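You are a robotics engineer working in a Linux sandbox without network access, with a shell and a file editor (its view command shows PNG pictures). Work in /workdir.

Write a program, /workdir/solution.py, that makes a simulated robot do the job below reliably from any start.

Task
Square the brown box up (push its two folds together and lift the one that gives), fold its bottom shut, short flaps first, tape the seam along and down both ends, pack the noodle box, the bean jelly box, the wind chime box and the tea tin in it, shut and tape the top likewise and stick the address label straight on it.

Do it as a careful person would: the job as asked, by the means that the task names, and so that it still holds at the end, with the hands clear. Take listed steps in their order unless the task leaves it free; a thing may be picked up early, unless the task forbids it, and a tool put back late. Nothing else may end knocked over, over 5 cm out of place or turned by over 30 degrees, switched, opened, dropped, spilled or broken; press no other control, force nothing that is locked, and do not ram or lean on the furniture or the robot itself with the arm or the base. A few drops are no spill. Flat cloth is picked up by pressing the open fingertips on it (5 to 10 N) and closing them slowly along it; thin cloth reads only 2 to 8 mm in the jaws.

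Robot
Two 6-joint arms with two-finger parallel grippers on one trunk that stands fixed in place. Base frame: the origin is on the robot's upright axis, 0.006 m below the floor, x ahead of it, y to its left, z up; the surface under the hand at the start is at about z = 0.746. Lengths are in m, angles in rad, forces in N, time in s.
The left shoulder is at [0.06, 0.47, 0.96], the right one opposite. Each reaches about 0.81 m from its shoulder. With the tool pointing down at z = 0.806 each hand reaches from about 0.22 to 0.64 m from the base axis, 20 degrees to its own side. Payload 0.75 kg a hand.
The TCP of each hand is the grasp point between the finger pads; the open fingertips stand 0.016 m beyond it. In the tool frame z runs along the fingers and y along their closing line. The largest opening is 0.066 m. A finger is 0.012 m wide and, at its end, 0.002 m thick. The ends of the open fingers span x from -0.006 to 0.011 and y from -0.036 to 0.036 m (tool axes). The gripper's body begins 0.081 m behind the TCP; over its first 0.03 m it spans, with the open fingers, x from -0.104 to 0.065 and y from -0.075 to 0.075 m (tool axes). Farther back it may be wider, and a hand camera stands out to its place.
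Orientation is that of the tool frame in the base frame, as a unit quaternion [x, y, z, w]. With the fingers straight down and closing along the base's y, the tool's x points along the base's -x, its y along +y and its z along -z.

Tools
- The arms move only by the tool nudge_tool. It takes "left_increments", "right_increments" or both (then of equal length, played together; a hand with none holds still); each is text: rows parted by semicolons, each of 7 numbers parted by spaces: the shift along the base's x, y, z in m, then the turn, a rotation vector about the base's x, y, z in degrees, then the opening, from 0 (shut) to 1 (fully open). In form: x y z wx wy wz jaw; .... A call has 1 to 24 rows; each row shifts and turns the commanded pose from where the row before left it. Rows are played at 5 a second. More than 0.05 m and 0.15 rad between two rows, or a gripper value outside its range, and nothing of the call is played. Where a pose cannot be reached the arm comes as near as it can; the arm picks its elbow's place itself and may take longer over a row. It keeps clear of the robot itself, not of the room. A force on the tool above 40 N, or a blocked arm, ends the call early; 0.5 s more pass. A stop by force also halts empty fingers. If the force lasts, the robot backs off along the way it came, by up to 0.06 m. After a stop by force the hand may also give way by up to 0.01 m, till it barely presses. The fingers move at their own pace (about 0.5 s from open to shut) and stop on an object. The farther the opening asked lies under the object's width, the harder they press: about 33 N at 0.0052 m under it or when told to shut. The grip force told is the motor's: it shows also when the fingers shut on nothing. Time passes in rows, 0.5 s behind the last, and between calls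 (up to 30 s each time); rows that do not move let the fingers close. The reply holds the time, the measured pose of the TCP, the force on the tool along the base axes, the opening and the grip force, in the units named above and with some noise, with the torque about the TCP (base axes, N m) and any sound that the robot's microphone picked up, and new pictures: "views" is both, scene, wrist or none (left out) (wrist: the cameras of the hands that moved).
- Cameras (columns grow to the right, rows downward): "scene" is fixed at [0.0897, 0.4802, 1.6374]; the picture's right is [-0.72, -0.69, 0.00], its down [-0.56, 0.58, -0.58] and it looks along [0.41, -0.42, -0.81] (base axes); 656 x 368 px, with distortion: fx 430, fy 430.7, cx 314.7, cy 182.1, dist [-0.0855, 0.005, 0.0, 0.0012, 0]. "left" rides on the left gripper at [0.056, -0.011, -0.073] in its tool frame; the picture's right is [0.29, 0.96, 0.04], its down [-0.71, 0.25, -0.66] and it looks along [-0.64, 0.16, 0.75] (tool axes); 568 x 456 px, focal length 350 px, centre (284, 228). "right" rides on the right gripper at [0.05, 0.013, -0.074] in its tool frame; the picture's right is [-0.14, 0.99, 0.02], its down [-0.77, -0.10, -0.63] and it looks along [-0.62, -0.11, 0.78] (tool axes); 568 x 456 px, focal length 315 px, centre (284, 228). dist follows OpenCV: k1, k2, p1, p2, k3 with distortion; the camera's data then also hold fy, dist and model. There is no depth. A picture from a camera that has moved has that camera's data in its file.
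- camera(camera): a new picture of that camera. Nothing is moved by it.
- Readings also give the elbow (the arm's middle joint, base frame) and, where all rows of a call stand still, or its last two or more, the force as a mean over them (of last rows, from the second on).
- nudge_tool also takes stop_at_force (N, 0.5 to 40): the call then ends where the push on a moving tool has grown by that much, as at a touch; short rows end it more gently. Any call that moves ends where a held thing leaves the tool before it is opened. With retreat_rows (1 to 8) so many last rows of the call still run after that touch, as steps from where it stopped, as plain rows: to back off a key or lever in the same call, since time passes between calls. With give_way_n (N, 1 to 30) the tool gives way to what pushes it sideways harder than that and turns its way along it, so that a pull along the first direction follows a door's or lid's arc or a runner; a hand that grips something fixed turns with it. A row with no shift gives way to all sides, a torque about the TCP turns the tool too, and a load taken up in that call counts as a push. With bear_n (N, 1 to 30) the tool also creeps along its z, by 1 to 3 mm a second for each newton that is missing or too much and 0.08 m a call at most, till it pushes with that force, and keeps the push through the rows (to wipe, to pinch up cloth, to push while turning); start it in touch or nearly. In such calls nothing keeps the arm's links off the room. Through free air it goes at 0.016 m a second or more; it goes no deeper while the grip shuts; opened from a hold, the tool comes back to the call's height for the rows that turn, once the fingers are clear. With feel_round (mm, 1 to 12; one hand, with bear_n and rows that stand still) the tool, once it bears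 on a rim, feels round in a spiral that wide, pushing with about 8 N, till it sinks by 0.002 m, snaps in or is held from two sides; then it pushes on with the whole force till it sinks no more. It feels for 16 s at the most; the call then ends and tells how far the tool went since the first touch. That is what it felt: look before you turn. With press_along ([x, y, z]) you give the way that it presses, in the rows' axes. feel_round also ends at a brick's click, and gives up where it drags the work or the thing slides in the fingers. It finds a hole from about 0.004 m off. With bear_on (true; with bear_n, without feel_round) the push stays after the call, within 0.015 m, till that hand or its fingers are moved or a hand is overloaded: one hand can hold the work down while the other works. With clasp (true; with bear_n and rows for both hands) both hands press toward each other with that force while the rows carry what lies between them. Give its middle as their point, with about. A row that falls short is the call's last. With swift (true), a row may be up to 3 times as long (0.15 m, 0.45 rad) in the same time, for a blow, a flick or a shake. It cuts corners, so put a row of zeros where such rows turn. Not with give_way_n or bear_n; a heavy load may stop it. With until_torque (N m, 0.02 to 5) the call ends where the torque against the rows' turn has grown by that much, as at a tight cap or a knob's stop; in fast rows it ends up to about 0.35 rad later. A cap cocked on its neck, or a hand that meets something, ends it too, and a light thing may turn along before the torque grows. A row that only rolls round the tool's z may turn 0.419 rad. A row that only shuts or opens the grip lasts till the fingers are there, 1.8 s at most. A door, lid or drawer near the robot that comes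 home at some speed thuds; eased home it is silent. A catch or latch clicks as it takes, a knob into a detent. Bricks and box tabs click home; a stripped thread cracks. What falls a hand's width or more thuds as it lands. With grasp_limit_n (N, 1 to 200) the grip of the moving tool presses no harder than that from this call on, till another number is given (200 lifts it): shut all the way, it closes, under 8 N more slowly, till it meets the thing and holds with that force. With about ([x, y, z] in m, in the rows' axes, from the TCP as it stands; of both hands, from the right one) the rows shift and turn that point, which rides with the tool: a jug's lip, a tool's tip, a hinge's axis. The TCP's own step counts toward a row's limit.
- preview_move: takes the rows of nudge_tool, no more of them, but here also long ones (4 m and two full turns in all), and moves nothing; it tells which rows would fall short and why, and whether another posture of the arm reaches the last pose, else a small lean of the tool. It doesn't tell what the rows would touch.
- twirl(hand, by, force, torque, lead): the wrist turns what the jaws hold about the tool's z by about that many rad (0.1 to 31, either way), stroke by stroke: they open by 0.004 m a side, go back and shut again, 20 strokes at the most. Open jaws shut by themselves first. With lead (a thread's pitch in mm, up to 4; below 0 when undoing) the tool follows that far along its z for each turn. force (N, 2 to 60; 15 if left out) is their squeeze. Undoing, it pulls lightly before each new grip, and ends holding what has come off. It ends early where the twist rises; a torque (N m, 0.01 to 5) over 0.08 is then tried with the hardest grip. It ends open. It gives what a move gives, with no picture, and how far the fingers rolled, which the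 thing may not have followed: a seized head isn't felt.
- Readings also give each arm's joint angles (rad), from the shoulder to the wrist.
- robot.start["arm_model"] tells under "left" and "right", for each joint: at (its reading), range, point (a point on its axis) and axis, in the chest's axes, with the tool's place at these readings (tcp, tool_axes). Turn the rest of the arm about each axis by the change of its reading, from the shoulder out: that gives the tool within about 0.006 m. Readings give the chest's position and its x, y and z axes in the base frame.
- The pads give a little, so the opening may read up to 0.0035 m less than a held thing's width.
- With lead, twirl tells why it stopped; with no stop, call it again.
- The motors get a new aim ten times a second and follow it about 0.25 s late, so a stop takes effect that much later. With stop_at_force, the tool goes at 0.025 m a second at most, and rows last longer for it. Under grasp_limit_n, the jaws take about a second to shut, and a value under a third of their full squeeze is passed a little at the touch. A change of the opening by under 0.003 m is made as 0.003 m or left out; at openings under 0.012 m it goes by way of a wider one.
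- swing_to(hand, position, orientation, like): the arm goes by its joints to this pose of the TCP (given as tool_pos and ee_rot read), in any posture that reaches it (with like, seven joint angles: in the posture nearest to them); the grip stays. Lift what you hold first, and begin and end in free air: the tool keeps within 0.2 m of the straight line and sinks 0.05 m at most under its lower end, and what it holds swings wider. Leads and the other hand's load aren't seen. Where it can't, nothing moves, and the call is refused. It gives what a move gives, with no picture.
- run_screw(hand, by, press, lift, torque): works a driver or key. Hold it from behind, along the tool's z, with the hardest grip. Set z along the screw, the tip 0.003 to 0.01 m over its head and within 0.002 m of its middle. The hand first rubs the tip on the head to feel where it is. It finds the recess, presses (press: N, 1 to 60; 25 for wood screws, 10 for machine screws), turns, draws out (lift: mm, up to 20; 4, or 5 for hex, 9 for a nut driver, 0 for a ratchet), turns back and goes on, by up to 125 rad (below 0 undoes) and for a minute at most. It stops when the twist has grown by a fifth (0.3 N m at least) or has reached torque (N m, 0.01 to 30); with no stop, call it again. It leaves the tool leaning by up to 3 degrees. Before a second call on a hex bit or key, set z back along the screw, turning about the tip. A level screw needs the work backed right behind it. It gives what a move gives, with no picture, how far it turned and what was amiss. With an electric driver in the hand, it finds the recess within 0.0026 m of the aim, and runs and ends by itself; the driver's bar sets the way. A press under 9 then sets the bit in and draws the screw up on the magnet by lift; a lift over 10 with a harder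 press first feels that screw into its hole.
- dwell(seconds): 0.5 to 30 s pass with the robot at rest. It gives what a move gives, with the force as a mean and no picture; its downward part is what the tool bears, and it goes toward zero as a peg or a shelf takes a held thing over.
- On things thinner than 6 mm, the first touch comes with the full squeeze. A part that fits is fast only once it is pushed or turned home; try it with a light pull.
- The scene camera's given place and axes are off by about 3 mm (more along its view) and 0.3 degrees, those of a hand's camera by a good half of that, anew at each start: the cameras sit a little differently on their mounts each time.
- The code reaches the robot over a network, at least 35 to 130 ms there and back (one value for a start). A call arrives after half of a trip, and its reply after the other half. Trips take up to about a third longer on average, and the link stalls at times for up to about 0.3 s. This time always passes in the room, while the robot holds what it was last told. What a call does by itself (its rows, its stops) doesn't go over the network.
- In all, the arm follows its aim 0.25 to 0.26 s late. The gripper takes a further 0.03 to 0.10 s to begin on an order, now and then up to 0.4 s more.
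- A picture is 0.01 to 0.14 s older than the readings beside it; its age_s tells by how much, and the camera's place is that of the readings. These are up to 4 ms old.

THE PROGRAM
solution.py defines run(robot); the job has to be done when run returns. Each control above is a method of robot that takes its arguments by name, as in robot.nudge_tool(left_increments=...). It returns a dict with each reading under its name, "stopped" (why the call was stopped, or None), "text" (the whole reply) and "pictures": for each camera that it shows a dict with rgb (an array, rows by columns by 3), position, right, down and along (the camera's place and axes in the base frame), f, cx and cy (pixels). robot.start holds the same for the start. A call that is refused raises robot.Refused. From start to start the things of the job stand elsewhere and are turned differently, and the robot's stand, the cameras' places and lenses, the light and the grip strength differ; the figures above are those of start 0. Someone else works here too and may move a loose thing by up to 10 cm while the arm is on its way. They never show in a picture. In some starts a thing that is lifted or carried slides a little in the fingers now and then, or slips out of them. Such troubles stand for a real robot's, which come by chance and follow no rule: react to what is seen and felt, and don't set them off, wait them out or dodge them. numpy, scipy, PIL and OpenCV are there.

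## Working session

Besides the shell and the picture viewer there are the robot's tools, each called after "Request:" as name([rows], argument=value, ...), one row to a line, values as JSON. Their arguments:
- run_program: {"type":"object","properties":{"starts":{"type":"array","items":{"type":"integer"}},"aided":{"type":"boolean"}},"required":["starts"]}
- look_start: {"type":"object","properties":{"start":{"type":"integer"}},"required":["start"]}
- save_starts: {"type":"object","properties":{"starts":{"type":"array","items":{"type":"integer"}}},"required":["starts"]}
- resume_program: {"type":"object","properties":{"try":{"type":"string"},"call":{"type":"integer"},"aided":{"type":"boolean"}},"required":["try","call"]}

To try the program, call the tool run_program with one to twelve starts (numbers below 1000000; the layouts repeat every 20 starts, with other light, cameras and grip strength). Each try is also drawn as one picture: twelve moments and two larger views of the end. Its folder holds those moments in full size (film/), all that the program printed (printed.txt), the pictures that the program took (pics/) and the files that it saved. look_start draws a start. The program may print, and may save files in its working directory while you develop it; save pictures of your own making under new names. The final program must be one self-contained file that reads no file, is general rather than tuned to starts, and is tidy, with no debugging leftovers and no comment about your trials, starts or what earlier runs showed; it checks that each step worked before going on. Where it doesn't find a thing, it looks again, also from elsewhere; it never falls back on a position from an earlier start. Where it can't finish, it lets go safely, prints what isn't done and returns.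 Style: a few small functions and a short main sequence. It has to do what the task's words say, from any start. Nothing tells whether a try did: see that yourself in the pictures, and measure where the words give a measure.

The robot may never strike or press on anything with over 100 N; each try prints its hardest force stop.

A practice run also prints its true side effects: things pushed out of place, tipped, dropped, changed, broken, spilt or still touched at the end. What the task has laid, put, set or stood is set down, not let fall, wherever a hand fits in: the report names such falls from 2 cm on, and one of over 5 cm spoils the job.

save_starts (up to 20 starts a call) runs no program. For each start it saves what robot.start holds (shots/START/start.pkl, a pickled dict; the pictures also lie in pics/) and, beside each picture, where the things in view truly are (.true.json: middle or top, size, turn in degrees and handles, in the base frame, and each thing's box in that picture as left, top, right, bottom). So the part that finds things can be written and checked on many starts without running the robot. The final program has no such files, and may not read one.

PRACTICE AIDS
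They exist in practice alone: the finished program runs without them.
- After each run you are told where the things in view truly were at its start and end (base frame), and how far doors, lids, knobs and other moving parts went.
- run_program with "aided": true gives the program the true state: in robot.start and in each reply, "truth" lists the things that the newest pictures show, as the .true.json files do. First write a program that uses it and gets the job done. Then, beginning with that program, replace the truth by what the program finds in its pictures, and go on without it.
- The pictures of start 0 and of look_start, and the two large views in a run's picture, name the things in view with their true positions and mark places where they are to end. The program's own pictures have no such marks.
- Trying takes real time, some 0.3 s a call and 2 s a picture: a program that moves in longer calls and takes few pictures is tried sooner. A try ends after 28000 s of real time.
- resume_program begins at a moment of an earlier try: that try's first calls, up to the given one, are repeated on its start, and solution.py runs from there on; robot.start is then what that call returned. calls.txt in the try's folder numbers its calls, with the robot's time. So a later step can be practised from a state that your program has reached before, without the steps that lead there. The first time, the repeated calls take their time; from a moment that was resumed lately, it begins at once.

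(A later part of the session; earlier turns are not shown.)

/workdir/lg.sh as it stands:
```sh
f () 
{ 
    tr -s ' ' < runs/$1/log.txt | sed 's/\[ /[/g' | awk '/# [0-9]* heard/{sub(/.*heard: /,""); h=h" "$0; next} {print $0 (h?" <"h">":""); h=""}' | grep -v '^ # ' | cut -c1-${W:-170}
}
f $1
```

```bash
cd /workdir && cat src/c_view.py
```

```text
# ---------------------------------------------------------------- pictures

MAP_CELL = 0.004
MAP = np.stack(np.meshgrid(np.arange(0.1, 0.9, MAP_CELL), np.arange(-0.75, 0.75, MAP_CELL), [0]), -1)[:, :, 0]


def camera_pose(picture):
    axes = np.column_stack([picture["right"], picture["down"], picture["along"]])
    return pose(picture["position"], Rotation.from_matrix(axes).as_matrix())


def ramp(values, zero, one):
    return np.clip((values - zero) / (one - zero), 0, 1)


def sample(image, pixels):
    """The image's values at a grid of pixels, NaN outside it."""
    grid = np.clip(pixels, -9, 9999).astype(np.float32)
    return cv2.remap(np.float32(image), grid[..., 0], grid[..., 1], cv2.INTER_LINEAR, borderValue=(np.nan,) * 3)


class View:
    """A picture with its camera and with the arms' readings at that moment."""

    def __init__(self, picture, arms, arm=None):
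        self.raw = np.asarray(picture["rgb"])
        self.f = vec(picture["f"], picture.get("fy", picture["f"]))
        self.c = vec(picture["cx"], picture["cy"]) - 0.5
        self.dist = np.array(picture.get("dist", np.zeros(5)), float)
        self.told, self.arm = camera_pose(picture), arm
        self.states = {other: (other.reading, other.width, other.cargo) for other in arms}
        self.white = np.ones(3)
        self.correct(BASE)

    def correct(self, scene_error):
        """Put the camera where it truly is."""
        if self.arm:
            reading = self.states[self.arm][0]
            self.T = self.arm.fk(reading + self.arm.offset) @ inv(self.arm.fk(reading)) @ self.told @ self.arm.mount_error
        else:
            self.T = self.told @ scene_error

    def project(self, points):
        v = (points - self.T[:3, 3]) @ self.T[:3, :3]
        depth = np.maximum(v[..., 2], 1e-3)
        x, y = v[..., 0] / depth, v[..., 1] / depth
        k1, k2, p1, p2, k3 = self.dist
        r2 = np.minimum(x * x + y * y, 2.0)
        gain = 1 + r2 * (k1 + r2 * (k2 + r2 * k3))
        return np.stack([x * gain + 2 * p1 * x * y + p2 * (r2 + 2 * x * x),
                         y * gain + p1 * (r2 + 2 * y * y) + 2 * p2 * x * y], -1) * self.f + self.c

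    def cover(self, bodies):
        """The pixels that convex bodies, each given by its corners, take up."""
        mask = np.zeros(self.raw.shape[:2], np.uint8)
        for corners in bodies:
            if apply(inv(self.T), corners)[:, 2].min() > -0.02:
                hull = cv2.convexHull(np.int32(np.clip(self.project(corners), -3e4, 3e4) * 8))
                cv2.fillConvexPoly(mask, hull, 1, shift=3)
        return mask

    def hidden(self, blocks=(), cargo=True):
        """The pixels that show the robot or one of the blocks."""
        bodies = [block.corners for block in blocks]
        for arm, (reading, width, held) in self.states.items():
            q = reading + arm.offset
            parts = finger_parts(width) + PALM * (arm is not self.arm) + [block.corners for block in held] * cargo
            bodies += [apply(arm.fk(q), part) for part in parts]
            bodies += [limb.corners for limb in arm.limbs(q) if arm is not self.arm]
        return cv2.dilate(self.cover(bodies), np.ones((7, 7) if self.arm else (3, 3))) > 0

    def table_grey(self, height):
        """Colours of the grey pixels in the middle of the table, each scaled to a mean of 1."""
        grid = MAP[70:290:2, 50:140:2] + height * Z
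        colours = sample(np.where(self.hidden()[..., None], np.nan, self.raw), self.project(grid)).reshape(-1, 3)
        high, low = colours.max(1), colours.min(1)
        colours = colours[(high < 248) & (low > 55) & (high < 1.45 * low)]
        return colours / colours.mean(1, keepdims=True)

    @cached_property
    def rgb(self):
        return np.float32(np.minimum(self.raw / self.white, 255 / self.white.max()))

    @cached_property
    def tint(self):
        """Hue (0 red, 60 yellow, 120 green, 240 blue) and strength of each pixel's colour."""
        r, g, b = cv2.split(np.log(cv2.GaussianBlur(self.rgb, (0, 0), 0.7) + 12))
        return cv2.cartToPolar(r - (g + b) / 2, (g - b) * 0.866, angleInDegrees=True)[::-1]

    @cached_property
    def lightness(self):
        """Each pixel's brightness against that of the picture's light parts."""
        grey = self.rgb.max(2)
        return grey / np.percentile(grey, 88)


def tinted(hue, spread, weakest, strongest=9.0):
    """A colour: a function that tells for each pixel of a view how like it is, from 0 to 1."""
    def likeness(view):
        hues, strength = view.tint
        return (ramp(np.abs(wrap(hues - hue)), spread + 8, spread) * ramp(strength, 0.55 * weakest, weakest)
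                * ramp(strength, 1.25 * strongest, strongest))
    return likeness


def dark(view):
    return ramp(view.lightness, 0.72, 0.58) * ramp(view.tint[1], 0.42, 0.3)


def not_dark(view):
    return 1 - dark(view)


def white(view):
    return ramp(view.lightness, 0.72, 0.86) * ramp(view.tint[1], 0.2, 0.12)


def printed(view):
    """Dark strokes on a light ground."""
    ground = cv2.morphologyEx(view.lightness, cv2.MORPH_CLOSE, np.ones((17, 17)))
    ink = ramp(view.lightness / ground, 0.8, 0.55) * ramp(ground, 0.7, 0.85) * ramp(view.tint[1], 0.25, 0.15)
    return ramp(cv2.blur(ink, (7, 7)), 0, 0.4)


def either(*colours):
    return lambda view: np.max([colour(view) for colour in colours], axis=0)


def both(*colours):
    return lambda view: np.min([colour(view) for colour in colours], axis=0)


def filled(colour):
    """The colour's patches together with what is printed on them."""
    def likeness(view):
        patches = cv2.morphologyEx(np.uint8(colour(view) > 0.5), cv2.MORPH_CLOSE, np.ones((3, 3)))
        result = np.zeros(patches.shape, np.float32)
        for contour in cv2.findContours(patches, cv2.RETR_EXTERNAL, cv2.CHAIN_APPROX_SIMPLE)[0]:
            hull, (x, y, w, h) = cv2.convexHull(contour), cv2.boundingRect(contour)
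            if patches[y:y + h, x:x + w].sum() > 0.22 * cv2.contourArea(hull):
                cv2.fillConvexPoly(result, hull, 1)
        return result
    return likeness


def from_above(views, colour, hidden, height):
    """How much of the colour each view shows in each cell of the map, taken at that height; NaN where it is not seen."""
    return np.array([sample(np.where(mask, np.nan, colour(view)), view.project(MAP + height * Z))
                     for view, mask in zip(views, hidden)])


def search(views, marks, hidden, yaws, allowed=1):
    """The few places (x, y and yaw) where a thing is most likely to lie.

    The marks are (block, colour) pairs of the thing at the origin. Each should show its colour, and its surroundings not.
    """
    maps = []
    for block, colour in marks:
        seen = from_above(views, colour, hidden, block.T[2, 3])
        maps.append(np.float32((np.nansum(seen, 0) + 0.05) / (np.isfinite(seen).sum(0) + 0.3)) ** 2)
    peaks = []
    for yaw in yaws:
        score = allowed
        for (block, _), likeness in zip(marks, maps):
            outline = apply(turn(Z, yaw), block.corners)[:, :2] / MAP_CELL
            half = int(np.abs(outline).max()) + 8
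            inside = np.zeros((2 * half + 1,) * 2, np.float32)
            cv2.fillConvexPoly(inside, cv2.convexHull(np.int32((outline + half) * 8)), 1, shift=3)
            around = cv2.dilate(inside, np.ones((15, 15))) - cv2.dilate(inside, np.ones((7, 7)))
            contrast = cv2.filter2D(likeness, -1, inside / inside.sum() - 1.7 * around / around.sum())
            score = score * (np.maximum(contrast, 0) + 0.02)
        cell = np.unravel_index(score.argmax(), score.shape)
        peaks.append(vec(score[cell], *MAP[cell][:2], yaw))
    places = []
    for peak in sorted(peaks, key=lambda peak: -peak[0]):
        if all(np.abs((peak[1:] - place) / (0.03, 0.03, 14)).max() > 1 for place in places):
            places.append(peak[1:])
    return places[:5]


def outline_points(view, bodies, hidden, merged):
    """Points on the visible outline of convex bodies, as weights on their corners, and the outward directions there."""
    pixels = view.project(np.vstack(bodies))
    count = len(pixels)
    weights, normals, first = [np.zeros((0, count))], [np.zeros((0, 2))], 0
    for corners in bodies:
        hull = first + cv2.convexHull(np.float32(pixels[first:first + len(corners)]), returnPoints=False)[:, 0]
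        first += len(corners)
        for i, j in zip(hull, np.roll(hull, -1)):
            edge = pixels[j] - pixels[i]
            if 1.5 < norm(edge) < 3000:
                t = np.linspace(0, 1, 2 * int(norm(edge) / 7) + 3)[1::2]
                weights.append(np.zeros((len(t), count)))
                weights[-1][:, i], weights[-1][:, j] = 1 - t, t
                normals.append(np.tile(unit((edge[1], -edge[0])), (len(t), 1)))
    weights, normals = np.vstack(weights), np.vstack(normals)
    if len(weights):
        at = view.project(weights @ np.vstack(bodies))[None]
        keep = (sample(hidden, at)[0] == 0) & (sample(view.cover(bodies * merged), at + 2.5 * normals)[0] < 0.3)
        weights, normals = weights[keep], normals[keep]
    return weights, normals


def find_edges(view, likeness, pixels, normals, reach, merged):
    """How far out along each normal the colour ends; NaN where it is not seen to end."""
    steps = np.arange(-reach - 5.0, reach + 6.0)
    lines = pixels[:, None] + normals[:, None] * steps[:, None]
    beside = normals[:, None, ::-1] * (1.5, -1.5)
    like = sample(likeness, lines)
    rgb = np.mean([sample(view.rgb, lines + k * beside) for k in (-1, 0, 1)], axis=0)
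    middle = np.arange(5, len(steps) - 5)
    inside, outside = (np.max([like[:, middle + side * k] for k in ks], axis=0) for side, ks in ((-1, (2, 3)), (1, (3,))))
    slope = np.nan_to_num(np.linalg.norm(np.gradient(rgb, axis=1), axis=2))
    sharp = np.sqrt(slope[:, middle] / (slope[:, middle] + 12))
    score = np.nan_to_num(inside - merged * outside) * sharp * (1 - 0.15 * np.abs(steps[middle]) / reach)
    score *= (slope[:, middle] >= slope[:, middle - 1]) & (slope[:, middle] >= slope[:, middle + 1])
    rows, best = np.arange(len(pixels)), middle[score.argmax(1)]
    before, peak, after = (slope[rows, best + k] for k in (-1, 0, 1))
    fraction = np.clip((before - after) / (2 * (before + after - 2 * peak) - 1e-6), -0.5, 0.5)
    return np.where(score.max(1) > 0.22, steps[best] + fraction, np.nan)


def rough_fit(views, blocks_of, limits, colour, hidden):
    """The values, within the limits to either side, at which blocks_of(values) covers most of the colour and least else."""
    def misfit(values):
        bodies = [block.corners for block in blocks_of(values)]
        return sum(loss[view.cover(bodies) > 0].sum() for view, loss in zip(views, losses))

    losses = [(0.5 - colour(view)) * ~mask * (1 if view.arm else 3) for view, mask in zip(views, hidden)]
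    return differential_evolution(misfit, list(zip(-limits, limits)), maxiter=30, popsize=4, polish=False, seed=0).x


Fit = namedtuple("Fit", "values share")


def best_fit(fits):
    return max(fits, key=lambda result: result.share)


def fit(views, blocks_of, guess, doubt, colour, hidden, reaches=(16, 10, 5, 3, 2), merged=True):
    """Adjust the values until the outline of blocks_of(values) lies on the colour's edges in the views.

    doubt tells how far off each guess may be. Unless they are merged, each block has an outline of its own.
    The result also tells what share of the outline agrees with the views.
    """
    likeness = [np.where(mask, np.nan, colour(view)) for view, mask in zip(views, hidden)]

    def bodies_at(change):
        return [block.corners for block in blocks_of(guess + change * doubt)]

    def misses(change):
        corners = np.vstack(bodies_at(change))
        return [np.sum((view.project(weights @ corners) - edge) * normals, axis=1) for view, weights, normals, edge in marks]

    def residuals(change):
        miss = np.nan_to_num(np.concatenate(misses(change))) / scale
        return np.r_[np.sign(miss) * np.sqrt(np.log1p(miss ** 2)) * 0.5, change]

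    change = np.zeros(len(guess))
    for reach in reaches:
        bodies, marks, scale = bodies_at(change), [], max(reach / 4, 0.7)
        for view, like, mask in zip(views, likeness, hidden):
            weights, normals = outline_points(view, bodies, mask, merged)
            edge = view.project(weights @ np.vstack(bodies))
            if len(edge):
                edge += normals * find_edges(view, like, edge, normals, reach if view.arm else reach // 3 + 2, merged)[:, None]
            marks.append((view, weights, normals, edge))
        change = least_squares(residuals, change, max_nfev=6, ftol=1e-3).x
    agreed = np.abs(np.concatenate(misses(change))) < 2
    return Fit(guess + change * doubt, agreed.sum() / (len(agreed) + 10))
```

```bash
cd /workdir && cat src/d_things.py; ls runs/159_start22 | head -40; W=150 ./lg.sh 159_start22 | tail -30
```

```text
# ---------------------------------------------------------------- the things of the job

BROWN = tinted(36, 13, 0.26, 0.62)
CARD, FLAP = 0.004, 0.0813
SHORT, LONG = [0, 2], [1, 3]  # the walls, counted round the box from the one on its +x side
HALF = (0.115, 0.08, 0.115, 0.08)  # from the box's middle to the inside of each wall
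HINGE = (0.0465, 0.0505, 0.0465, 0.0505)  # from the middle of each wall to its flaps
END, SIDE, TOP = HALF[0] + CARD, HALF[1] + CARD, HINGE[1] + CARD  # the outside of the shut box, from its middle
ACROSS = -90  # the yaw at which each hand has one end of the box before it
ASLANT = -37  # the yaw at which the right hand can go all along the seam


class Carton:
    """The brown box. Its x runs along the seams and its z toward the end that is being worked on."""

    def __init__(self, T, corner=2.0, upper=(0, 0, 0, 0), lower=(0, 0, 0, 0)):
        self.T, self.corner = T, corner  # the corner angle is 90 when the box is square
        self.upper, self.lower = vec(*upper), vec(*lower)  # how far each flap is folded inward

    def wall(self, k):
        """The frame in the middle of a wall's inner face, with x outward."""
        if k in SHORT:
            return self.T @ turn(Z, 90 * k) @ level(HALF[k], 0, 0, self.corner - 90)
        return self.T @ turn(Z, 90 * k) @ shift(HALF[k] * sin(self.corner), -HALF[k] * cos(self.corner), 0)

    def walls(self):
        return [span(self.wall(k), (0, -HALF[k - 1], -HINGE[k]), (CARD, HALF[k - 1], HINGE[k])) for k in range(4)]

    def rim(self, k, end=1):
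        return self.wall(k) @ shift(0, 0, end * HINGE[k])

    def hinge(self, k, end=1):
        """The frame in the middle of a flap's crease, with the flap along its z and x out of its outer face."""
        return self.rim(k, end) @ turn(Y, -self.upper[k] if end > 0 else self.lower[k])

    def flaps(self, end):
        return [span(self.hinge(k, end), (0, 0.0027 - HALF[k - 1], 0), (CARD, HALF[k - 1] - 0.0027, end * FLAP))
                for k in range(4)]

    def blocks(self):
        return self.walls() + self.flaps(1) + self.flaps(-1)

    def holds(self, thing):
        return self.lower.min() > 45 and np.all(np.abs((inv(self.T) @ thing.T)[:2, 3]) < HALF[:2])

    def at(self, T):
        return Carton(T, self.corner, self.upper, self.lower)

    def resting(self, height):
        """The same box, raised or lowered so that it rests on that height."""
        return self.at(shift(0, 0, height - min(block.corners[:, 2].min() for block in self.blocks())) @ self.T)


def lying_carton(x, y, table, yaw, corner):
    return Carton(level(x, y, table + CARD + HALF[1] * sin(corner), yaw) @ turn(X, 90), corner)


BLUE, WINE = tinted(217, 12, 0.3), tinted(-1, 16, 0.27, 0.62)
CREAM = both(tinted(48, 16, 0.11, 0.3), lambda view: ramp(view.lightness, 0.4, 0.55))
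GREEN, GOLD, MINT = tinted(103, 20, 0.2), tinted(52, 12, 0.25), tinted(145, 18, 0.15)
RED, ORANGE = tinted(2, 13, 0.62), tinted(35, 11, 0.75)


class Kind:
    """A loose thing. Its frame is on the table; the fingers close along its y."""

    size, yaws = vec(), range(0, 180, 5)
    spins, pitches = (0, 180), (0, 10, -10, 20, -20, 15, 25, 30, -30, 38, 45, 52, 60)  # how the hand may be turned and leant on it
    force, weight, merged = 12, 1.0, True

    def __init__(self, name, colour, **traits):
        self.__dict__.update(name=name, colour=colour, **traits)

    def bulk(self, size):
        """The room that it takes up."""
        return [Block(shift(0, 0, size[2] / 2), size, CUBE if len(self.yaws) > 1 else DRUM)]

    def body(self, size):
        """The parts whose outline, in its colour, tells exactly where it is."""
        return self.bulk(size)

    @cached_property
    def marks(self):
        """The parts, with their colours, that tell it from other things."""
        return [(self.bulk(self.size)[0], filled(self.colour))]

    def hold(self, size):
        """Where the fingertips take it."""
        return vec(0, 0, size[2] - 0.018)

    def openings(self, size):
        return [min(size[1] + play, OPEN) for play in (0.015, 0.009)]


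class Thing(namedtuple("Thing", "kind T size")):
    def blocks(self):
        return [block.moved(self.T) for block in self.kind.bulk(self.size)]

    def body(self):
        return [block.moved(self.T) for block in self.kind.body(self.size)]

    def moved(self, T):
        return self._replace(T=T @ self.T)

    def lying(self):
        return self._replace(T=level(*self.T[:3, 3], yaw_of(self.T)))


def patch(width, height, shape=CUBE):
    return Block(shift(0, 0, height), vec(width, width, 0), shape)


NOODLES = Kind("noodle box", BLUE, size=vec(0.17, 0.05, 0.032))
JELLY = Kind("bean jelly box", WINE, size=vec(0.125, 0.044, 0.03))
CHIME = Kind("wind chime box", either(CREAM, white), size=vec(0.055, 0.055, 0.054), spins=(0, 90, 180, 270),
             yaws=range(0, 90, 5), marks=[(patch(0.054, 0.02), filled(CREAM)), (patch(0.024, 0.054), printed)], merged=False,
             body=lambda size: [Block(shift(0, 0, size[2] / 2), size), Block(shift(0, 0, size[2]), size * (1, 1, 0))])
TIN = Kind("tea tin", either(GREEN, GOLD), size=vec(0.05, 0.05, 0.07), spins=range(0, 360, 30), yaws=(0,),
           marks=[(patch(0.05, 0.015, DRUM), filled(GREEN)), (patch(0.05, 0.066, DRUM), filled(GOLD))])
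GOODS = (NOODLES, JELLY, CHIME, TIN)

HANDLE = span(BASE, (-0.1524, -0.0267, 0.0153), (-0.0236, -0.0073, 0.0427))
ROLL = span(BASE, (-0.017, -0.045, 0.005), (0.091, 0.063, 0.054), DRUM)
HUB = span(BASE, (-0.001, -0.029, 0.054), (0.075, 0.047, 0.055), DRUM)
ROLLER = span(BASE, (0.1295, -0.0625, 0.003), (0.1535, -0.0385, 0.055), DRUM)
NOSE = span(BASE, (0.06, -0.055, 0.0), (0.14, -0.015, 0.055))
GUN = Kind("tape gun", either(RED, ORANGE), yaws=range(0, 360, 6), spins=(180, 175, 185, 170, 190), force=200, weight=4.7,
           marks=[(HUB, RED), (HANDLE, RED)], body=lambda size: [ROLL, HANDLE], openings=lambda size: [0.04],
           bulk=lambda size: [ROLL, ROLLER, NOSE, HANDLE], hold=lambda size: vec(-0.033, -0.017, 0.021))

SHEET = span(BASE, (-0.038, -0.057, 0.075), (0.038, 0.057, 0.0755))
HEADER = span(BASE, (-0.038, 0.037, 0.075), (0.038, 0.057, 0.075))
FEEDER = span(BASE, (-0.06, -0.033, 0), (0.06, 0.085, 0.075))
OVERHANG = span(BASE, (-0.04, -0.059, 0.02), (0.04, 0, 0.076))
LABEL = Kind("address label", either(white, MINT), yaws=range(0, 360, 6), body=lambda size: [SHEET],
             marks=[(SHEET, either(white, MINT)), (HEADER, MINT), (FEEDER, filled(dark))], bulk=lambda size: [OVERHANG, FEEDER])


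calls.txt
film
film.png
fit_061_cal.pkl
fit_061_tea.pkl
fit_068_noodle.pkl
fit_073_close.pkl
fit_089_tea.pkl
fit_094_close.pkl
fit_109_tea.pkl
fit_114_close.pkl
fit_135_box.pkl
fit_161_box.pkl
fit_188_box.pkl
fit_204_box.pkl
fit_220_box.pkl
fit_238_box.pkl
fit_251_box.pkl
fit_259_tape.pkl
fit_265_tape.pkl
fit_283_tape.pkl
fit_289_tape.pkl
fit_305_box.pkl
fit_331_tape.pkl
fit_342_box.pkl
fit_350_tape.pkl
fit_356_tape.pkl
fit_374_tape.pkl
fit_380_tape.pkl
fit_396_box.pkl
fit_422_tape.pkl
fit_433_box.pkl
fit_441_tape.pkl
fit_447_tape.pkl
fit_465_tape.pkl
fit_471_tape.pkl
log.txt
pics
printed.txt
readings.txt
 locate chime [0 -10 -1] 0.85 
 locate tea [-11 -1 0] 0.65 
 locate tape [-5 -3 -1] 0.57 
 locate address [-1 -8 -1] 0.77 
 > hold [-0.002 -0.002 -0.001]
 box [91] moved [7. -2.] 2 c=92 [90 88 90 90] err [-4. -2. 1.] -0.7 c=92 b[90 90 90 90] t[-0 1 0 -0]
CKPT shut1 159_start22 344 t=606
 locate tape [-7 -2 -1] 0.55 near
 locate tape [-6 -1 -1] 0.60 near
 locate tape [-5 -3 -1] 0.67 
 locate tape [-6 -2 -1] 0.53 near
 locate tape [-7 -3 -1] 0.58 near
RETRY 380 Trouble('the tape gun is not to be found') seal_bottom:5>tape_seam:163>again:82>take_gun:37>find:165
 box [77, 77] moved [-15. 14.] 0 c=92 [94 78 82 94] err [-4. -3. 1.] -1.3 c=92 b[89 53 89 53] t[-0 1 0 -0]
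 locate noodle [3 -5 -1] 0.88 
 locate jelly [1 -5 -1] 0.80 
 locate chime [0 -10 -1] 0.82 
 locate tea [-11 -1 0] 0.67 
 locate tape [-5 -3 -1] 0.56 
 locate address [-1 -8 -1] 0.71 
 > hold [-0.002 -0.002 -0.001]
 box [86] moved [6. -0.] 2 c=92 [90 89 90 90] err [-4. -2. 1.] -0.9 c=92 b[90 90 90 90] t[-0 1 0 -0]
CKPT shut1 159_start22 435 t=728
 locate tape [-6 -2 -1] 0.52 near
 locate tape [-7 -1 -1] 0.59 near
 locate tape [-5 -3 -1] 0.65 
 locate tape [-6 -2 -1] 0.50 near
 locate tape [-7 -3 -1] 0.54 near
RETRY 471 Trouble('the tape gun is not to be found') seal_bottom:5>tape_seam:163>again:82>take_gun:37>find:165
FAIL Trouble('the tape gun is not to be found') persist:42>seal_bottom:5>tape_seam:163>again:82>take_gun:37>find:165
```

```bash
cd /workdir && cat dev/showfit.py; python3 dev/showfit.py 2 1.3 runs/159_start22/fit_259_tape.pkl runs/159_start22/fit_265_tape.pkl
```

```text
"""showfit.py cols scale files...: overlays of saved fits -> tmp/a.png"""
import sys; sys.path.insert(0,'/workdir/dev')
from tr import *
cols,s=int(sys.argv[1]),float(sys.argv[2]); ims=[]
for f in sys.argv[3:]:
    r,views,blocks,b=unpickle(f)
    for v in views:
        im=cv2.resize(v.raw[...,::-1],None,fx=s,fy=s); C=[k.corners for k in blocks]
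        w,n=outline_points(v,C,v.hidden(cargo=False),True)
        for p in v.project(w@np.vstack(C)) if len(w) else []: cv2.circle(im,tuple(np.int32(p*s)),1,(255,0,255),-1)
        o=np.zeros((int(456*s)+1,int(656*s)+1,3),np.uint8); o[:im.shape[0],:im.shape[1]]=im; cv2.putText(o,f.split('runs/')[-1],(2,12),0,.4,(0,255,255)); ims.append(o)
ims+=[o*0]*(-len(ims)%cols)
cv2.imwrite('/workdir/tmp/a.png',np.vstack([np.hstack(ims[i:i+cols]) for i in range(0,len(ims),cols)]))
```

View /workdir/tmp/a.png

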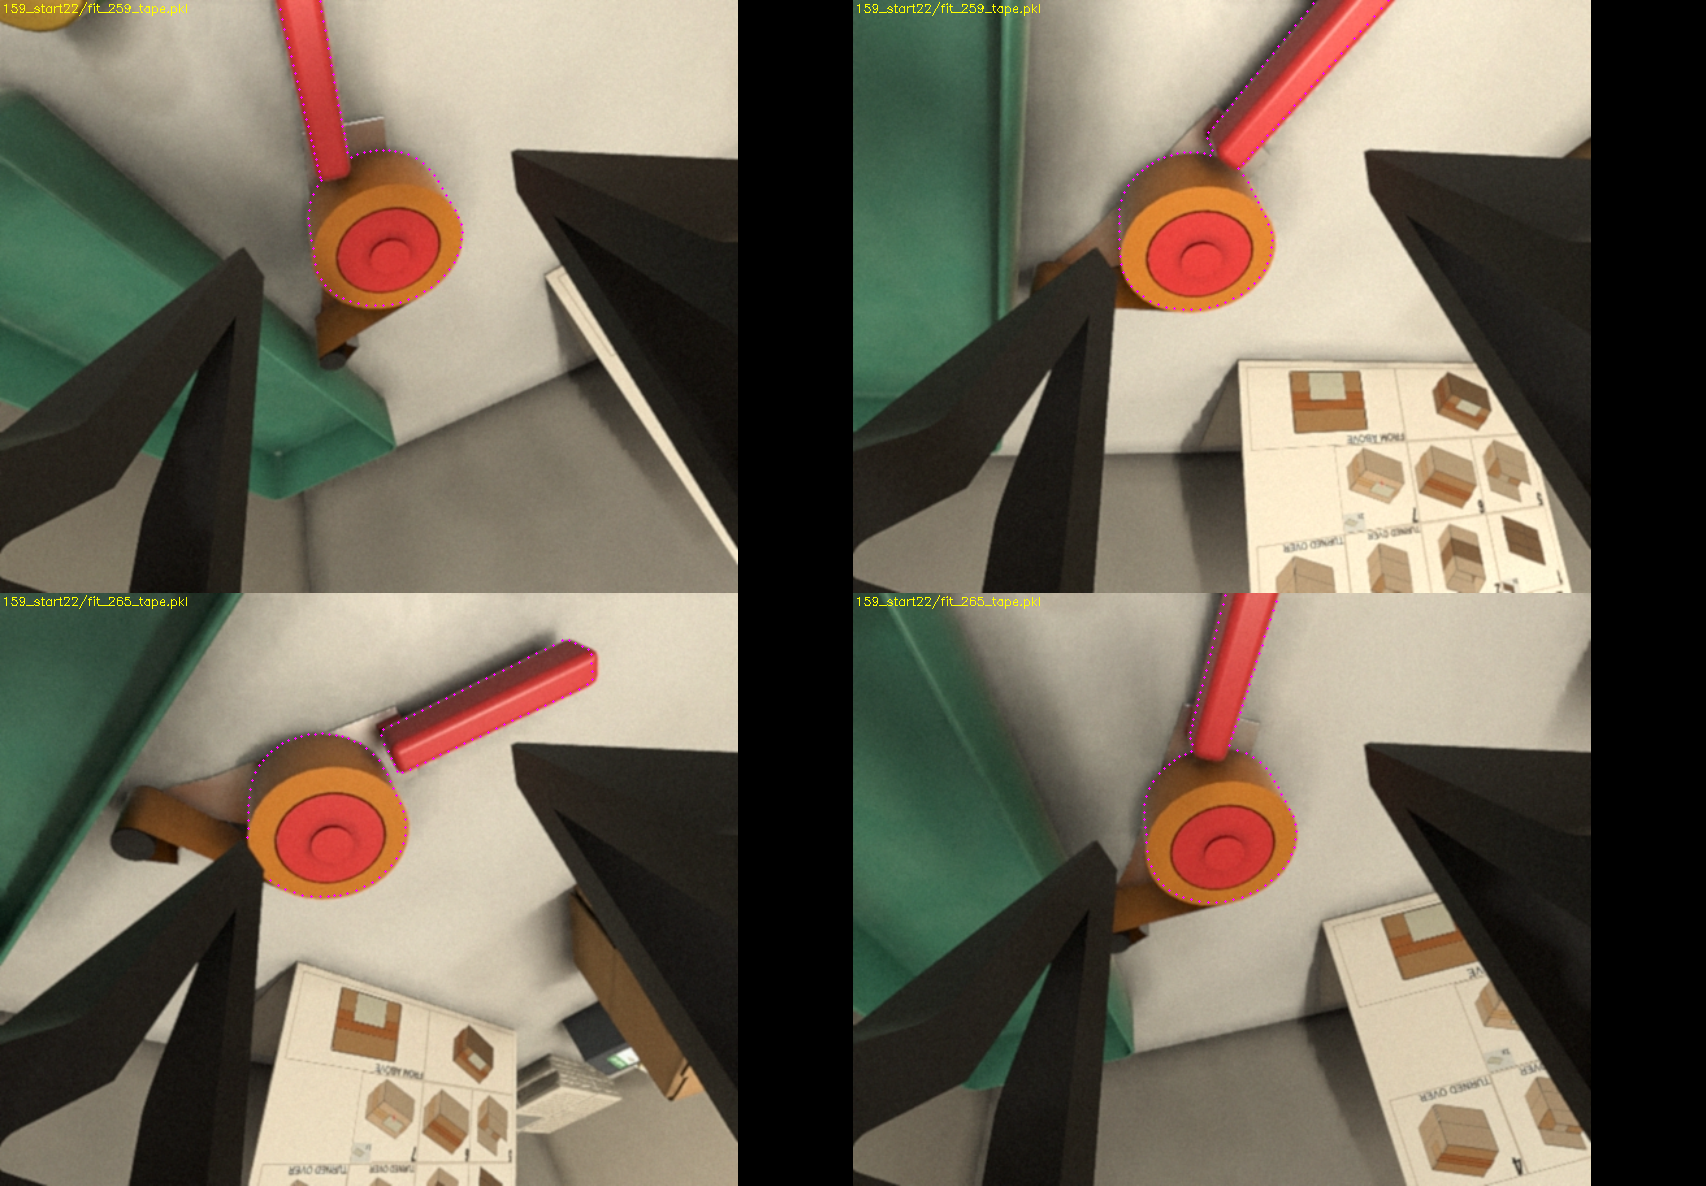

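```bash
cd /workdir && cat > dev/shares.py <<'E'
import re,glob,collections,numpy as np
D=collections.defaultdict(list)
for f in sorted(glob.glob('runs/1[2-9]*/log.txt')):
    for l in open(f):
        m=re.match(r'\s*locate (\w+)\s+\[\s*(-?\d+)\s+(-?\d+)\s+(-?\d+)\] ([\d.]+) ?(near)?',l)
        if m:
            e=max(abs(int(m[2])),abs(int(m[3]))); bad=e>22 or abs(int(m[4]))>12
            D[(m[1],bool(m[6]),bad)].append((float(m[5]),f.split('/')[1]))
for k in sorted(D):
    v=sorted(D[k]); a=np.array([x[0] for x in v])
    print(k,len(a),np.percentile(a,[0,2,10,50,90,100]).round(2), v[-3:] if k[2] else v[:1])
E
python3 dev/shares.py
```

```text
('address', False, False) 64 [0.62 0.69 0.73 0.85 0.89 0.93] [(0.62, '149_start2')]
('address', False, True) 1 [0.26 0.26 0.26 0.26 0.26 0.26] [(0.26, '159_start25')]
('address', True, False) 21 [0.63 0.64 0.69 0.82 0.92 0.93] [(0.63, '139_start9')]
('address', True, True) 2 [0.13 0.13 0.14 0.16 0.19 0.2 ] [(0.13, '159_start25'), (0.2, '159_start25')]
('chime', False, False) 53 [0.64 0.74 0.83 0.91 0.94 0.95] [(0.64, '153_start18')]
('chime', False, True) 3 [0.22 0.23 0.29 0.59 0.61 0.61] [(0.22, '136_start10'), (0.59, '149_start5'), (0.61, '149_start5')]
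('chime', True, False) 25 [0.53 0.69 0.88 0.92 0.95 0.95] [(0.53, '136_start10')]
('chime', True, True) 6 [0.51 0.51 0.53 0.57 0.58 0.59] [(0.57, '136_start10'), (0.58, '136_start10'), (0.59, '136_start10')]
('jelly', False, False) 55 [0.5  0.72 0.79 0.87 0.92 0.92] [(0.5, '153_start19')]
('jelly', True, False) 26 [0.8  0.82 0.86 0.92 0.93 0.93] [(0.8, '149_start0')]
('noodle', False, False) 56 [0.4  0.44 0.78 0.89 0.94 0.95] [(0.4, '136_start9')]
('noodle', False, True) 1 [0.37 0.37 0.37 0.37 0.37 0.37] [(0.37, '136_start9')]
('noodle', True, False) 65 [0.26 0.29 0.33 0.93 0.94 0.95] [(0.26, '136_start9')]
('noodle', True, True) 3 [0.43 0.43 0.43 0.43 0.44 0.44] [(0.43, '136_start9'), (0.43, '136_start9'), (0.44, '136_start9')]
('tape', False, False) 71 [0.52 0.56 0.64 0.73 0.84 0.87] [(0.52, '153_start18')]
('tape', True, False) 118 [0.3  0.34 0.47 0.67 0.77 0.82] [(0.3, '153_start18')]
('tape', True, True) 2 [0.69 0.69 0.69 0.71 0.73 0.73] [(0.69, '153_start16'), (0.73, '136_start6')]
('tea', False, False) 57 [0.45 0.47 0.55 0.71 0.81 0.9 ] [(0.45, '149_start2')]
('tea', False, True) 8 [0.09 0.1  0.12 0.21 0.24 0.26] [(0.23, '159_start36'), (0.23, '159_start36'), (0.26, '159_start36')]
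('tea', True, False) 58 [0.15 0.16 0.44 0.76 0.83 0.85] [(0.15, '159_start36')]
('tea', True, True) 6 [0.01 0.01 0.03 0.06 0.11 0.14] [(0.07, '159_start36'), (0.07, '159_start36'), (0.14, '159_start36')]
```

```bash
cd /workdir && cat src/h_tape.py; W=200 ./lg.sh 159_start25 | sed -n '/CKPT shut1/,$p' | grep -v locate | head -50
```

```text
# ---------------------------------------------------------------- taping

DOWN_ENDS = 0.049  # how far the roller goes down each end
CANT = 0.035  # of the roller on the ends, which keeps the gun's side plate off the card


def way_to_lift(bench, gun):
    return bench.right.choose(lambda opening, spin: lifting(bench, gun, spin), bench.loose(GUN), opening=[0.04], spin=GUN.spins)


def held_out(q, bend):
    """A posture in which the hand points level and the gun cannot sag, with the wrist rolled as in q."""
    return vec(0.3, -0.1, 1.6, -1.4, bend, q[5])


def check_gun(bench, from_left=False):
    """See how the gun sits in the fingers, since it may have slid or sagged in them."""
    def held(values):
        return gun.moved(TIP @ slight(values) @ inv(grasp(hold_on(gun, 180), 0) @ TIP))

    def blocks_of(values):
        return [block.moved(arm.at @ held(values).T) for block in (ROLL, HANDLE, ROLLER)]

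    arm, gun, views = bench.right, bench.things[GUN], [bench.snap(bench.right)]
    hidden = [views[0].cover([span(arm.at @ TIP, (-0.007, -0.02, -0.024), (0.015, 0.02, 0.021)).corners]) > 0]
    if from_left:
        views.append(bench.snap(bench.left))
        hidden.append(views[1].hidden(bench.carton(), cargo=False))
    result = best_fit(fit(views, blocks_of, vec(0.003, 0, 0, 0, sag, 0), vec(0.008, 0.001, 0.002, 0.01, 0.1, 0.03), GUN.colour, hidden,
                          (40, 20, 10, 5, 3)) for sag in (0, -0.2, -0.45))
    if result.share < 0.3:
        raise Missed("the tape gun does not sit well in the fingers")
    arm.carry(held(result.values * (1, 0, 1, 0, 1, 0)))


def take_gun(bench):
    if too_far(bench, bench.find(GUN)) > 0.02:
        clear_gun(bench)
    make_room(bench, skins(gun_lane(bench)), GOODS)
    arm, plan = bench.right, way_to_lift(bench, bench.things[GUN])
    take(bench, arm, GUN, plan)
    bench.gun_place = bench.gun_place or bench.things[GUN]
    bench.go(arm, *plan.way[2:], speed=0.06)
    for bend in (1.6, -0.6):
        bench.travel(arm, held_out(arm.goal, bend), [])
    check_gun(bench)


def put_gun(bench):
    arm, plan = bench.right, way_to_lift(bench, bench.gun_place)
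    q = arm.follow(plan.way, plan.q)[-1]
    bench.reach(arm, plan._replace(q=held_out(q, -0.6), cost=0))
    for posture in (held_out(q, 1.6), q):
        bench.travel(arm, posture, [])
    bench.go(arm, *(raised(T, 0.008) for T in plan.way[:0:-1]), plan.way[1], speed=0.06)
    release(bench, arm, plan.way[1], plan.opening)
    bench.gun_place = None
    bench.go(arm, plan.way[0])


def hold_beside_seam(bench):
    """Move the left hand from astride the seam to the edge of the box, where the gun can pass it."""
    def way_of(opening, bearing, lean):
        T = tip_at(box.T @ level(-0.01, 0.066, TOP + 0.002, bearing), (0, 0, 0), (-sin(lean), 0, -cos(lean)), -Y)
        return [raised(T, 0.025), T]

    arm, box = bench.left, bench.box
    lane = span(box.T, (-0.4, -0.2, 0), (0.2, 0.045, 0.4))
    plan = arm.choose(way_of, [lane], opening=[0], bearing=(135, 125, 145, 115), lean=(42, 50, 58))
    bench.go(arm, raised(arm.at, 0.025), speed=0.06)
    arm.opening = plan.opening
    bench.travel(arm, plan.q, bench.carton())
    hold_down(bench, plan.way[1])


def twist_under(torque, squeeze):
    """How far the gun's handle turns between the fingers, which it pries apart."""
    twists = np.arange(20)
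    return np.interp(torque, squeeze * (0.025 + 0.022 * sin(twists)) / cos(twists) ** 2, twists)


def run_tape(bench):
    """Roll the tape up the far end, along the seam and down the near end, and part it there."""
    def on_box(x, z, side, lean, force, gap=0.0):
        """The tool pose, the push and the roller's place in the tool frame. The side is 0 on the far end and 90 on top."""
        outward = vec(cos(side), 0, sin(side))
        middle = vec(x, 0, TOP + z) + (ROLLER.size[0] / 2 + gap) * outward
        roller = box.T @ pointing(middle, -Y - CANT * cos(side) * X, X) @ turn(Z, lean)
        twist = max(twist_under(0.172 * force, arm.squeeze), 5) if force and side == 0 else 0
        T = roller @ inv(arm.held.T @ ROLLER.T) @ TIP @ turn(Z, twist) @ inv(TIP)
        return T, -force * box.T[:3, :3] @ outward, (inv(T) @ roller)[:3, 3]

    def roll(stages):
        """Go through the stages, and lead on where the tape's drag keeps the roller from the last one."""
        (T, push, point), (before, _, start) = on_box(*stages[-1]), on_box(*stages[-2])
        ahead, lead = unit(apply(T, point) - apply(before, start)), 0.0
        for _ in range(3):
            bench.go(arm, *(shift(lead * ahead) @ arm.pressing(*on_box(*stage)) for stage in stages), speed=0.03)
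            lag = (apply(T, point) - apply(arm.at, point)) @ ahead
            if lag < (0.012 if push.any() and ahead[2] < -0.9 else 0.005):
                return
            lead, stages = min(lead + lag, 0.02), stages[-1:]
        if lag > 0.02:
            raise Trouble("the tape gun is stuck")

    def up(lean):
        return [[(END, 0.05, 0, lean, 0, 0.03), (END, -DOWN_ENDS, 0, lean, 0, 0.02), (END, -DOWN_ENDS, 0, lean, 0, 0.008)],
                [(END, z, 0, lean, 4.5) for z in [-DOWN_ENDS] * 3 + [-0.027, -0.005]],
                [(END, 0, 0, lean, 0), (END, 0.022, 0, lean, 0)]]

    def onto(inset):
        return [(END - inset + 0.007, 0, 90, 2, 0, 0.008), (END - inset, 0, 90, 2, 0, 0.005), (END - inset, 0, 90, 2, 9)]

    def lands(inset):
        """Whether the roller comes down on the top, and not beyond its edge."""
        roll(onto(inset)[:2])
        bench.go(arm, arm.pressing(*on_box(*onto(inset)[2])), speed=0.03)
        height = (inv(box.T) @ arm.at @ arm.held.T @ ROLLER.T)[2, 3] - TOP
        print("landed", height)
        if height < 0.003:
            roll(up(2)[-1])
        return height >= 0.003

    arm, box = bench.right, bench.box
    along = [[(0.03, 0, 90, 3, 11), (-0.03, 0, 90, 12, 11), (-0.075, 0, 90, 24, 10), (0.006 - END, 0, 90, 36, 8)],
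             [(0.002 - END, 0, 90, 45, 1), (-END, 0, 135, 52, 0, 0.005), (-END, -0.019, 180, 57, 0, 0.006)],
             [(-END, -0.019, 180, 57, 6), (-END, 0.002 - DOWN_ENDS, 180, 52, 6)],
             [(-END, -DOWN_ENDS, 180, 50, 0), (-END, -0.04, 180, 42, 0, 0.02), (-END, 0.07, 180, 30, 0, 0.05)]]
    plan = arm.choose(lambda opening, lean: [arm.pressing(*on_box(*stage)) for stage in sum(up(lean) + [onto(0.01)] + along, [])],
                      bench.room(), opening=[0], lean=(-3, -10, -20))
    bench.reach(arm, plan)
    check_gun(bench, from_left=True)
    for stages in up(plan.choice["lean"]):
        roll(stages)
    check_gun(bench, from_left=True)
    if not any(map(lands, (0.012, 0.02, 0.03))):
        raise Trouble("the tape gun does not get onto the box")
    roll([(0.085, 0, 90, 1, 10), (0.075, 0, 90, 0, 11)])
    hold_beside_seam(bench)
    for stages in along:
        roll(stages)


def is_taped(bench):
    """Whether tape is seen all along the seam and well down both ends."""
    def share(views, points):
        grid = apply(box.T, [points + y * Y for y in (-0.045, -0.008, 0.008, 0.045)])
        colours = np.log([sample(np.where(view.hidden()[..., None], np.nan, cv2.blur(view.rgb, (3, 3))), view.project(grid)) + 9
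                          for view in views])
        contrast = np.linalg.norm(colours[:, [1, 2]].mean(1) - colours[:, [0, 3]].mean(1), axis=2)
        print(np.fmax.reduce(contrast).round(2))
        return np.mean(np.fmax.reduce(contrast) > 0.09)

    box, shares, views = bench.find_box(), [], []
    for arm, side in zip(bench.arms, (-20, 85)):
        end = vec(arm.sign * END, 0, TOP)
        views.append(bench.look(arm, apply(box.T, end * 0.6), side, 40, 0.32))
        shares.append(share(views[-1:], np.linspace(end - 0.014 * Z, end - 0.04 * Z, 8)))
    return min(*shares, share(views, np.linspace((-0.105, 0, TOP), (0.105, 0, TOP), 22))) > 0.93


def tape_seam(bench):
    again(bench, take_gun)
    run_tape(bench)
    bench.go(bench.left, raised(bench.left.at, 0.04))
    bench.left.busy = False
    put_gun(bench)
    if not is_taped(bench):
        raise Trouble("the tape does not lie all along the seam")


CKPT shut1 159_start25 284 t=535
 close tape [-2 -3 0] z0 [68] change [-1.5 -1.7]
 ! 301 a move was cut short: out of reach
 hold [48, 29, 25] [-1.6 -1.5 -0.8 0.3 -0.4 0.2]
 hold [55, 45, 18] [-1.4 -0.2 -0.5 -0.1 -0.4 -0.2]
 hold [46, 43, 49] [7.3 -0.3 -0.9 -0. -2.6 -1. ] < rip, rip>
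 > landed 0.0131 < rip>
 > hold [0.002 0.001 0.002] < rip rip>
 box [88] moved [0. 1.] -0 c=92 [90 89 90 90] err [1. -0. 0.] -0.1 c=92 b[90 90 90 90] t[0 -0 0 1] < rip, rip rip, rip, rip rip, rip snap>
 > [0.07 0.05 0.05 0.07 0.05 0.05 0.06 0.05]
 > [0.13 0.13 0.13 0.13 0.12 0.13 0.13 0.12]
 > [0.66 0.65 0.63 0.63 0.67 0.68 0.66 0.67 0.68 0.7 0.69 0.67 0.69 0.69 0.68 0.7 0.71 0.7 0.68 0.69 0.71 0.91]
RETRY 355 Trouble('the tape does not lie all along the seam') seal_bottom:5>tape_seam:169
 box [89] moved [0. 0.] -0 c=92 [89 88 90 89] err [2. 0. 0.] -0.1 c=92 b[90 90 90 90] t[0 0 0 1]
 > hold [0.001 -0. 0. ]
 box [92] moved [3. -1.] 0 c=92 [90 89 90 90] err [1. -0. -0.] 0.2 c=92 b[90 90 90 90] t[0 0 0 0]
CKPT shut1 159_start25 410 t=767
 close tape [-2 -2 0] z0 [64] change [-1.6 -1.6]
 hold [54, 49, 18] [-0.7 -1.5 0.5 0.2 -0. 0. ]
 hold [52, 54, 16] [-0.8 -1.5 1.3 -0.5 -0.1 -0.1]
 hold [45, 45, 44] [7.6 -1.5 -0. 0.6 -1.7 -0.8] < rip, rip>
 > landed 0.0118 < rip>
 > hold [0.002 0. 0.002] < rip rip>
 box [88] moved [0. 0.] -0 c=92 [90 89 90 90] err [1. 0. 0.] -0.2 c=92 b[90 90 90 90] t[0 0 0 0] < rip, rip rip, rip, rip rip, rip rip snap>
 > [0.62 0.59 0.49 0.07 0.04 0.03 0.01 0.04]
 > [0.13 0.12 0.13 0.12 0.12 0.13 0.13 0.12]
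 > [0.66 0.65 0.65 0.69 0.69 0.68 0.67 0.69 0.69 0.69 0.67 0.69 0.7 0.7 0.69 0.72 0.69 0.7 0.72 0.69 0.71 0.92]
RETRY 478 Trouble('the tape does not lie all along the seam') seal_bottom:5>tape_seam:169
 box [87] moved [-0. 0.] -0 c=92 [90 87 90 89] err [1. 0. 0.] -0.2 c=92 b[90 90 90 90] t[0 0 0 0]
 > hold [0.001 -0. 0.001]
 box [93] moved [2. -1.] 1 c=92 [90 89 90 90] err [1. 0. -0.] 0.2 c=92 b[90 90 90 90] t[0 0 0 -0]
CKPT shut1 159_start25 533 t=996
 close tape [-2 -2 0] z0 [67] change [-2.3 -1.7]
 hold [43, 30, 28] [0.2 -1.2 0.6 0. -1. 0.2]
 hold [52, 52, 17] [-0.8 -0.3 1.7 -0.6 -1.2 -0.2]
 hold [44, 45, 44] [7.5 -0.8 1.1 -0.4 -3.3 -0.9] < rip, rip>
 > landed 0.0129 < rip>
 > hold [0.003 0.001 0.002] < rip rip>
 box [87] moved [-0. -0.] -0 c=92 [90 89 90 90] err [1. 0. 0.] -0.1 c=92 b[90 90 90 90] t[0 0 0 0] < rip, rip rip, rip, rip rip, rip snap>
 > [0.65 0.61 0.42 0.08 0.09 0.01 0.02 0.07]
 > [0.13 0.13 0.13 0.13 0.13 0.13 0.13 0.13]
 > [0.63 0.65 0.65 0.69 0.68 0.67 0.66 0.69 0.68 0.7 0.69 0.72 0.71 0.7 0.7 0.7 0.69 0.7 0.69 0.69 0.72 0.92]
RETRY 601 Trouble('the tape does not lie all along the seam') seal_bottom:5>tape_seam:169
FAIL Trouble('the tape does not lie all along the seam') persist:42>seal_bottom:5>tape_seam:169
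```

```bash
cd /workdir && ls runs/159_start25/pics | tr '\n' ' ' | cut -c1-600; echo; grep -n camera runs/159_start25/calls.txt | awk -F: '$1>340 && $1<360 || $1>468&&$1<480' | cut -c1-100; cat dev/peek.py; grep -n "pics" dev/*.py | head
```

```text
000_left.json 000_left.png 000_right.json 000_right.png 000_scene.json 000_scene.png 006_left.json 006_left.png 009_left.json 009_left.png 013_left.json 013_left.png 016_left.json 016_left.png 021_right.json 021_right.png 025_right.json 025_right.png 028_right.json 028_right.png 032_scene.json 032_scene.png 036_left.json 036_left.png 039_left.json 039_left.png 043_left.json 043_left.png 047_left.json 047_left.png 051_left.json 051_left.png 057_right.json 057_right.png 061_right.json 061_right.png 065_right.json 065_right.png 068_right.json 068_right.png 072_right.json 072_right.png 076_scene.j

342:342 668.2 s camera
346:346 678.3 s camera
348:348 679.4 s camera
349:349 679.9 s camera
352:352 682.6 s camera
355:355 687.9 s camera
469:469 907.0 s camera
471:471 908.2 s camera
472:472 908.6 s camera
475:475 911.4 s camera
478:478 916.6 s camera
import sys; sys.path.insert(0,'/workdir/dev')
from lab import *
def run(robot):
    ims=[]; T={}
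    for c in('scene','left','right'):
        r=robot.camera(camera=c); im=np.asarray(r['pictures'][c]['rgb'])[...,::-1]; T.update({t['name']:t for t in r.get('truth',[])}); ims.append(cv2.resize(im,None,fx=368/len(im),fy=368/len(im),interpolation=cv2.INTER_AREA))
    im=np.hstack(ims); cv2.imwrite('/workdir/tmp/a.png',im); cv2.imwrite('peek.png',im); log('c',T.get('brown box left wall',{}).get('now'))
    for n,t in T.items():
        if 'brown box ' not in n: log(n,t.get('centre'),t.get('yaw'),t.get('tilt'))
    log({k:v for k,v in robot.start.items() if 'tool_pos' in k or 'width' in k})
    spy=Spy(robot); B,c=true_box(spy,('scene','left','right')); log(ptxt(B),c,'folds',apply(B,[s*vec(.115+.08*cos(c),.08*sin(c),0) for s in(-1,1)]).round(3).tolist())
dev/data.py:40:        for f in glob.glob(f'/workdir/shots/{s}/pics/*.true.json'):
dev/layouts.py:5:    for f in glob.glob(f'/workdir/shots/{s}/pics/*.true.json'):
dev/mont.py:2:# usage: mont.py out cols scale files...   (hand pics are rotated 180)
```

```bash
cd /workdir; cat dev/mont.py | head -20; ls runs/159_start25/pics/*.png | sed 's/.*\///' | tr '\n' ' ' | cut -c300-2200
```

```text
import os,sys,glob,cv2,numpy as np
# usage: mont.py out cols scale files...   (hand pics are rotated 180)
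out,cols,sc=sys.argv[1],int(sys.argv[2]),float(sys.argv[3])
ims=[]
for f in sys.argv[4:]:
    im=cv2.imread(f)
    if not os.environ.get("UP") and (f.endswith("left.png") or f.endswith("right.png")): im=im[::-1,::-1].copy()
    im=cv2.resize(im,None,fx=sc,fy=sc,interpolation=cv2.INTER_AREA if sc<1 else cv2.INTER_CUBIC)
    cv2.putText(im,f.split('/')[-1][:-4],(3,14),0,0.5,(0,255,255),1); ims.append(im)
H=max(i.shape[0] for i in ims);W=max(i.shape[1] for i in ims)
ims=[np.pad(i,((0,H-i.shape[0]),(0,W-i.shape[1]),(0,0))) for i in ims]
while len(ims)%cols: ims.append(np.zeros_like(ims[0]))
cv2.imwrite(out,np.vstack([np.hstack(ims[i:i+cols]) for i in range(0,len(ims),cols)]))
80_right.png 083_right.png 087_right.png 090_right.png 094_left.png 097_left.png 101_left.png 104_left.png 109_right.png 112_right.png 116_right.png 119_scene.png 122_left.png 126_left.png 131_left.png 134_left.png 140_left.png 156_left.png 160_left.png 165_left.png 179_right.png 183_right.png 188_right.png 222_left.png 225_right.png 227_scene.png 228_scene.png 249_left.png 252_right.png 254_scene.png 255_scene.png 267_left.png 271_right.png 273_scene.png 274_scene.png 285_left.png 288_right.png 290_scene.png 291_scene.png 303_left.png 307_right.png 309_scene.png 310_scene.png 320_right.png 322_scene.png 323_scene.png 327_right.png 330_right.png 335_right.png 346_right.png 349_right.png 351_left.png 356_right.png 358_left.png 386_left.png 390_right.png 392_scene.png 393_scene.png 396_left.png 399_right.png 410_left.png 413_right.png 415_scene.png 416_scene.png 419_left.png 422_left.png 425_left.png 428_left.png 432_right.png 435_right.png 438_right.png 441_scene.png 450_right.png 452_scene.png 453_scene.png 457_right.png 460_right.png 464_right.png 472_right.png 475_right.png 478_left.png 483_right.png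 485_left.png 511_left.png 516_right.png 518_scene.png 519_scene.png 522_left.png 525_right.png 536_left.png 539_right.png 541_scene.png 542_scene.png 545_left.png 548_left.png 551_left.png 554_left.png 558_right.png 561_right.png 564_right.png 567_scene.png 576_right.png 578_scene.png 579_scene.png 583_right.png 586_right.png 590_right.png 598_right.png 601_right.png 603_left.png 609_right.png 611_left.png 637_left.png 641_right.png 643_scene.png 644_scene.png 647_left.png 650_right.png 
```

```bash
cd /workdir && P=runs/159_start25/pics; python3 dev/mont.py tmp/a.png 2 1.2 $P/396_left.png $P/399_right.png $P/522_left.png $P/647_left.png
```

```text
(no output)
```

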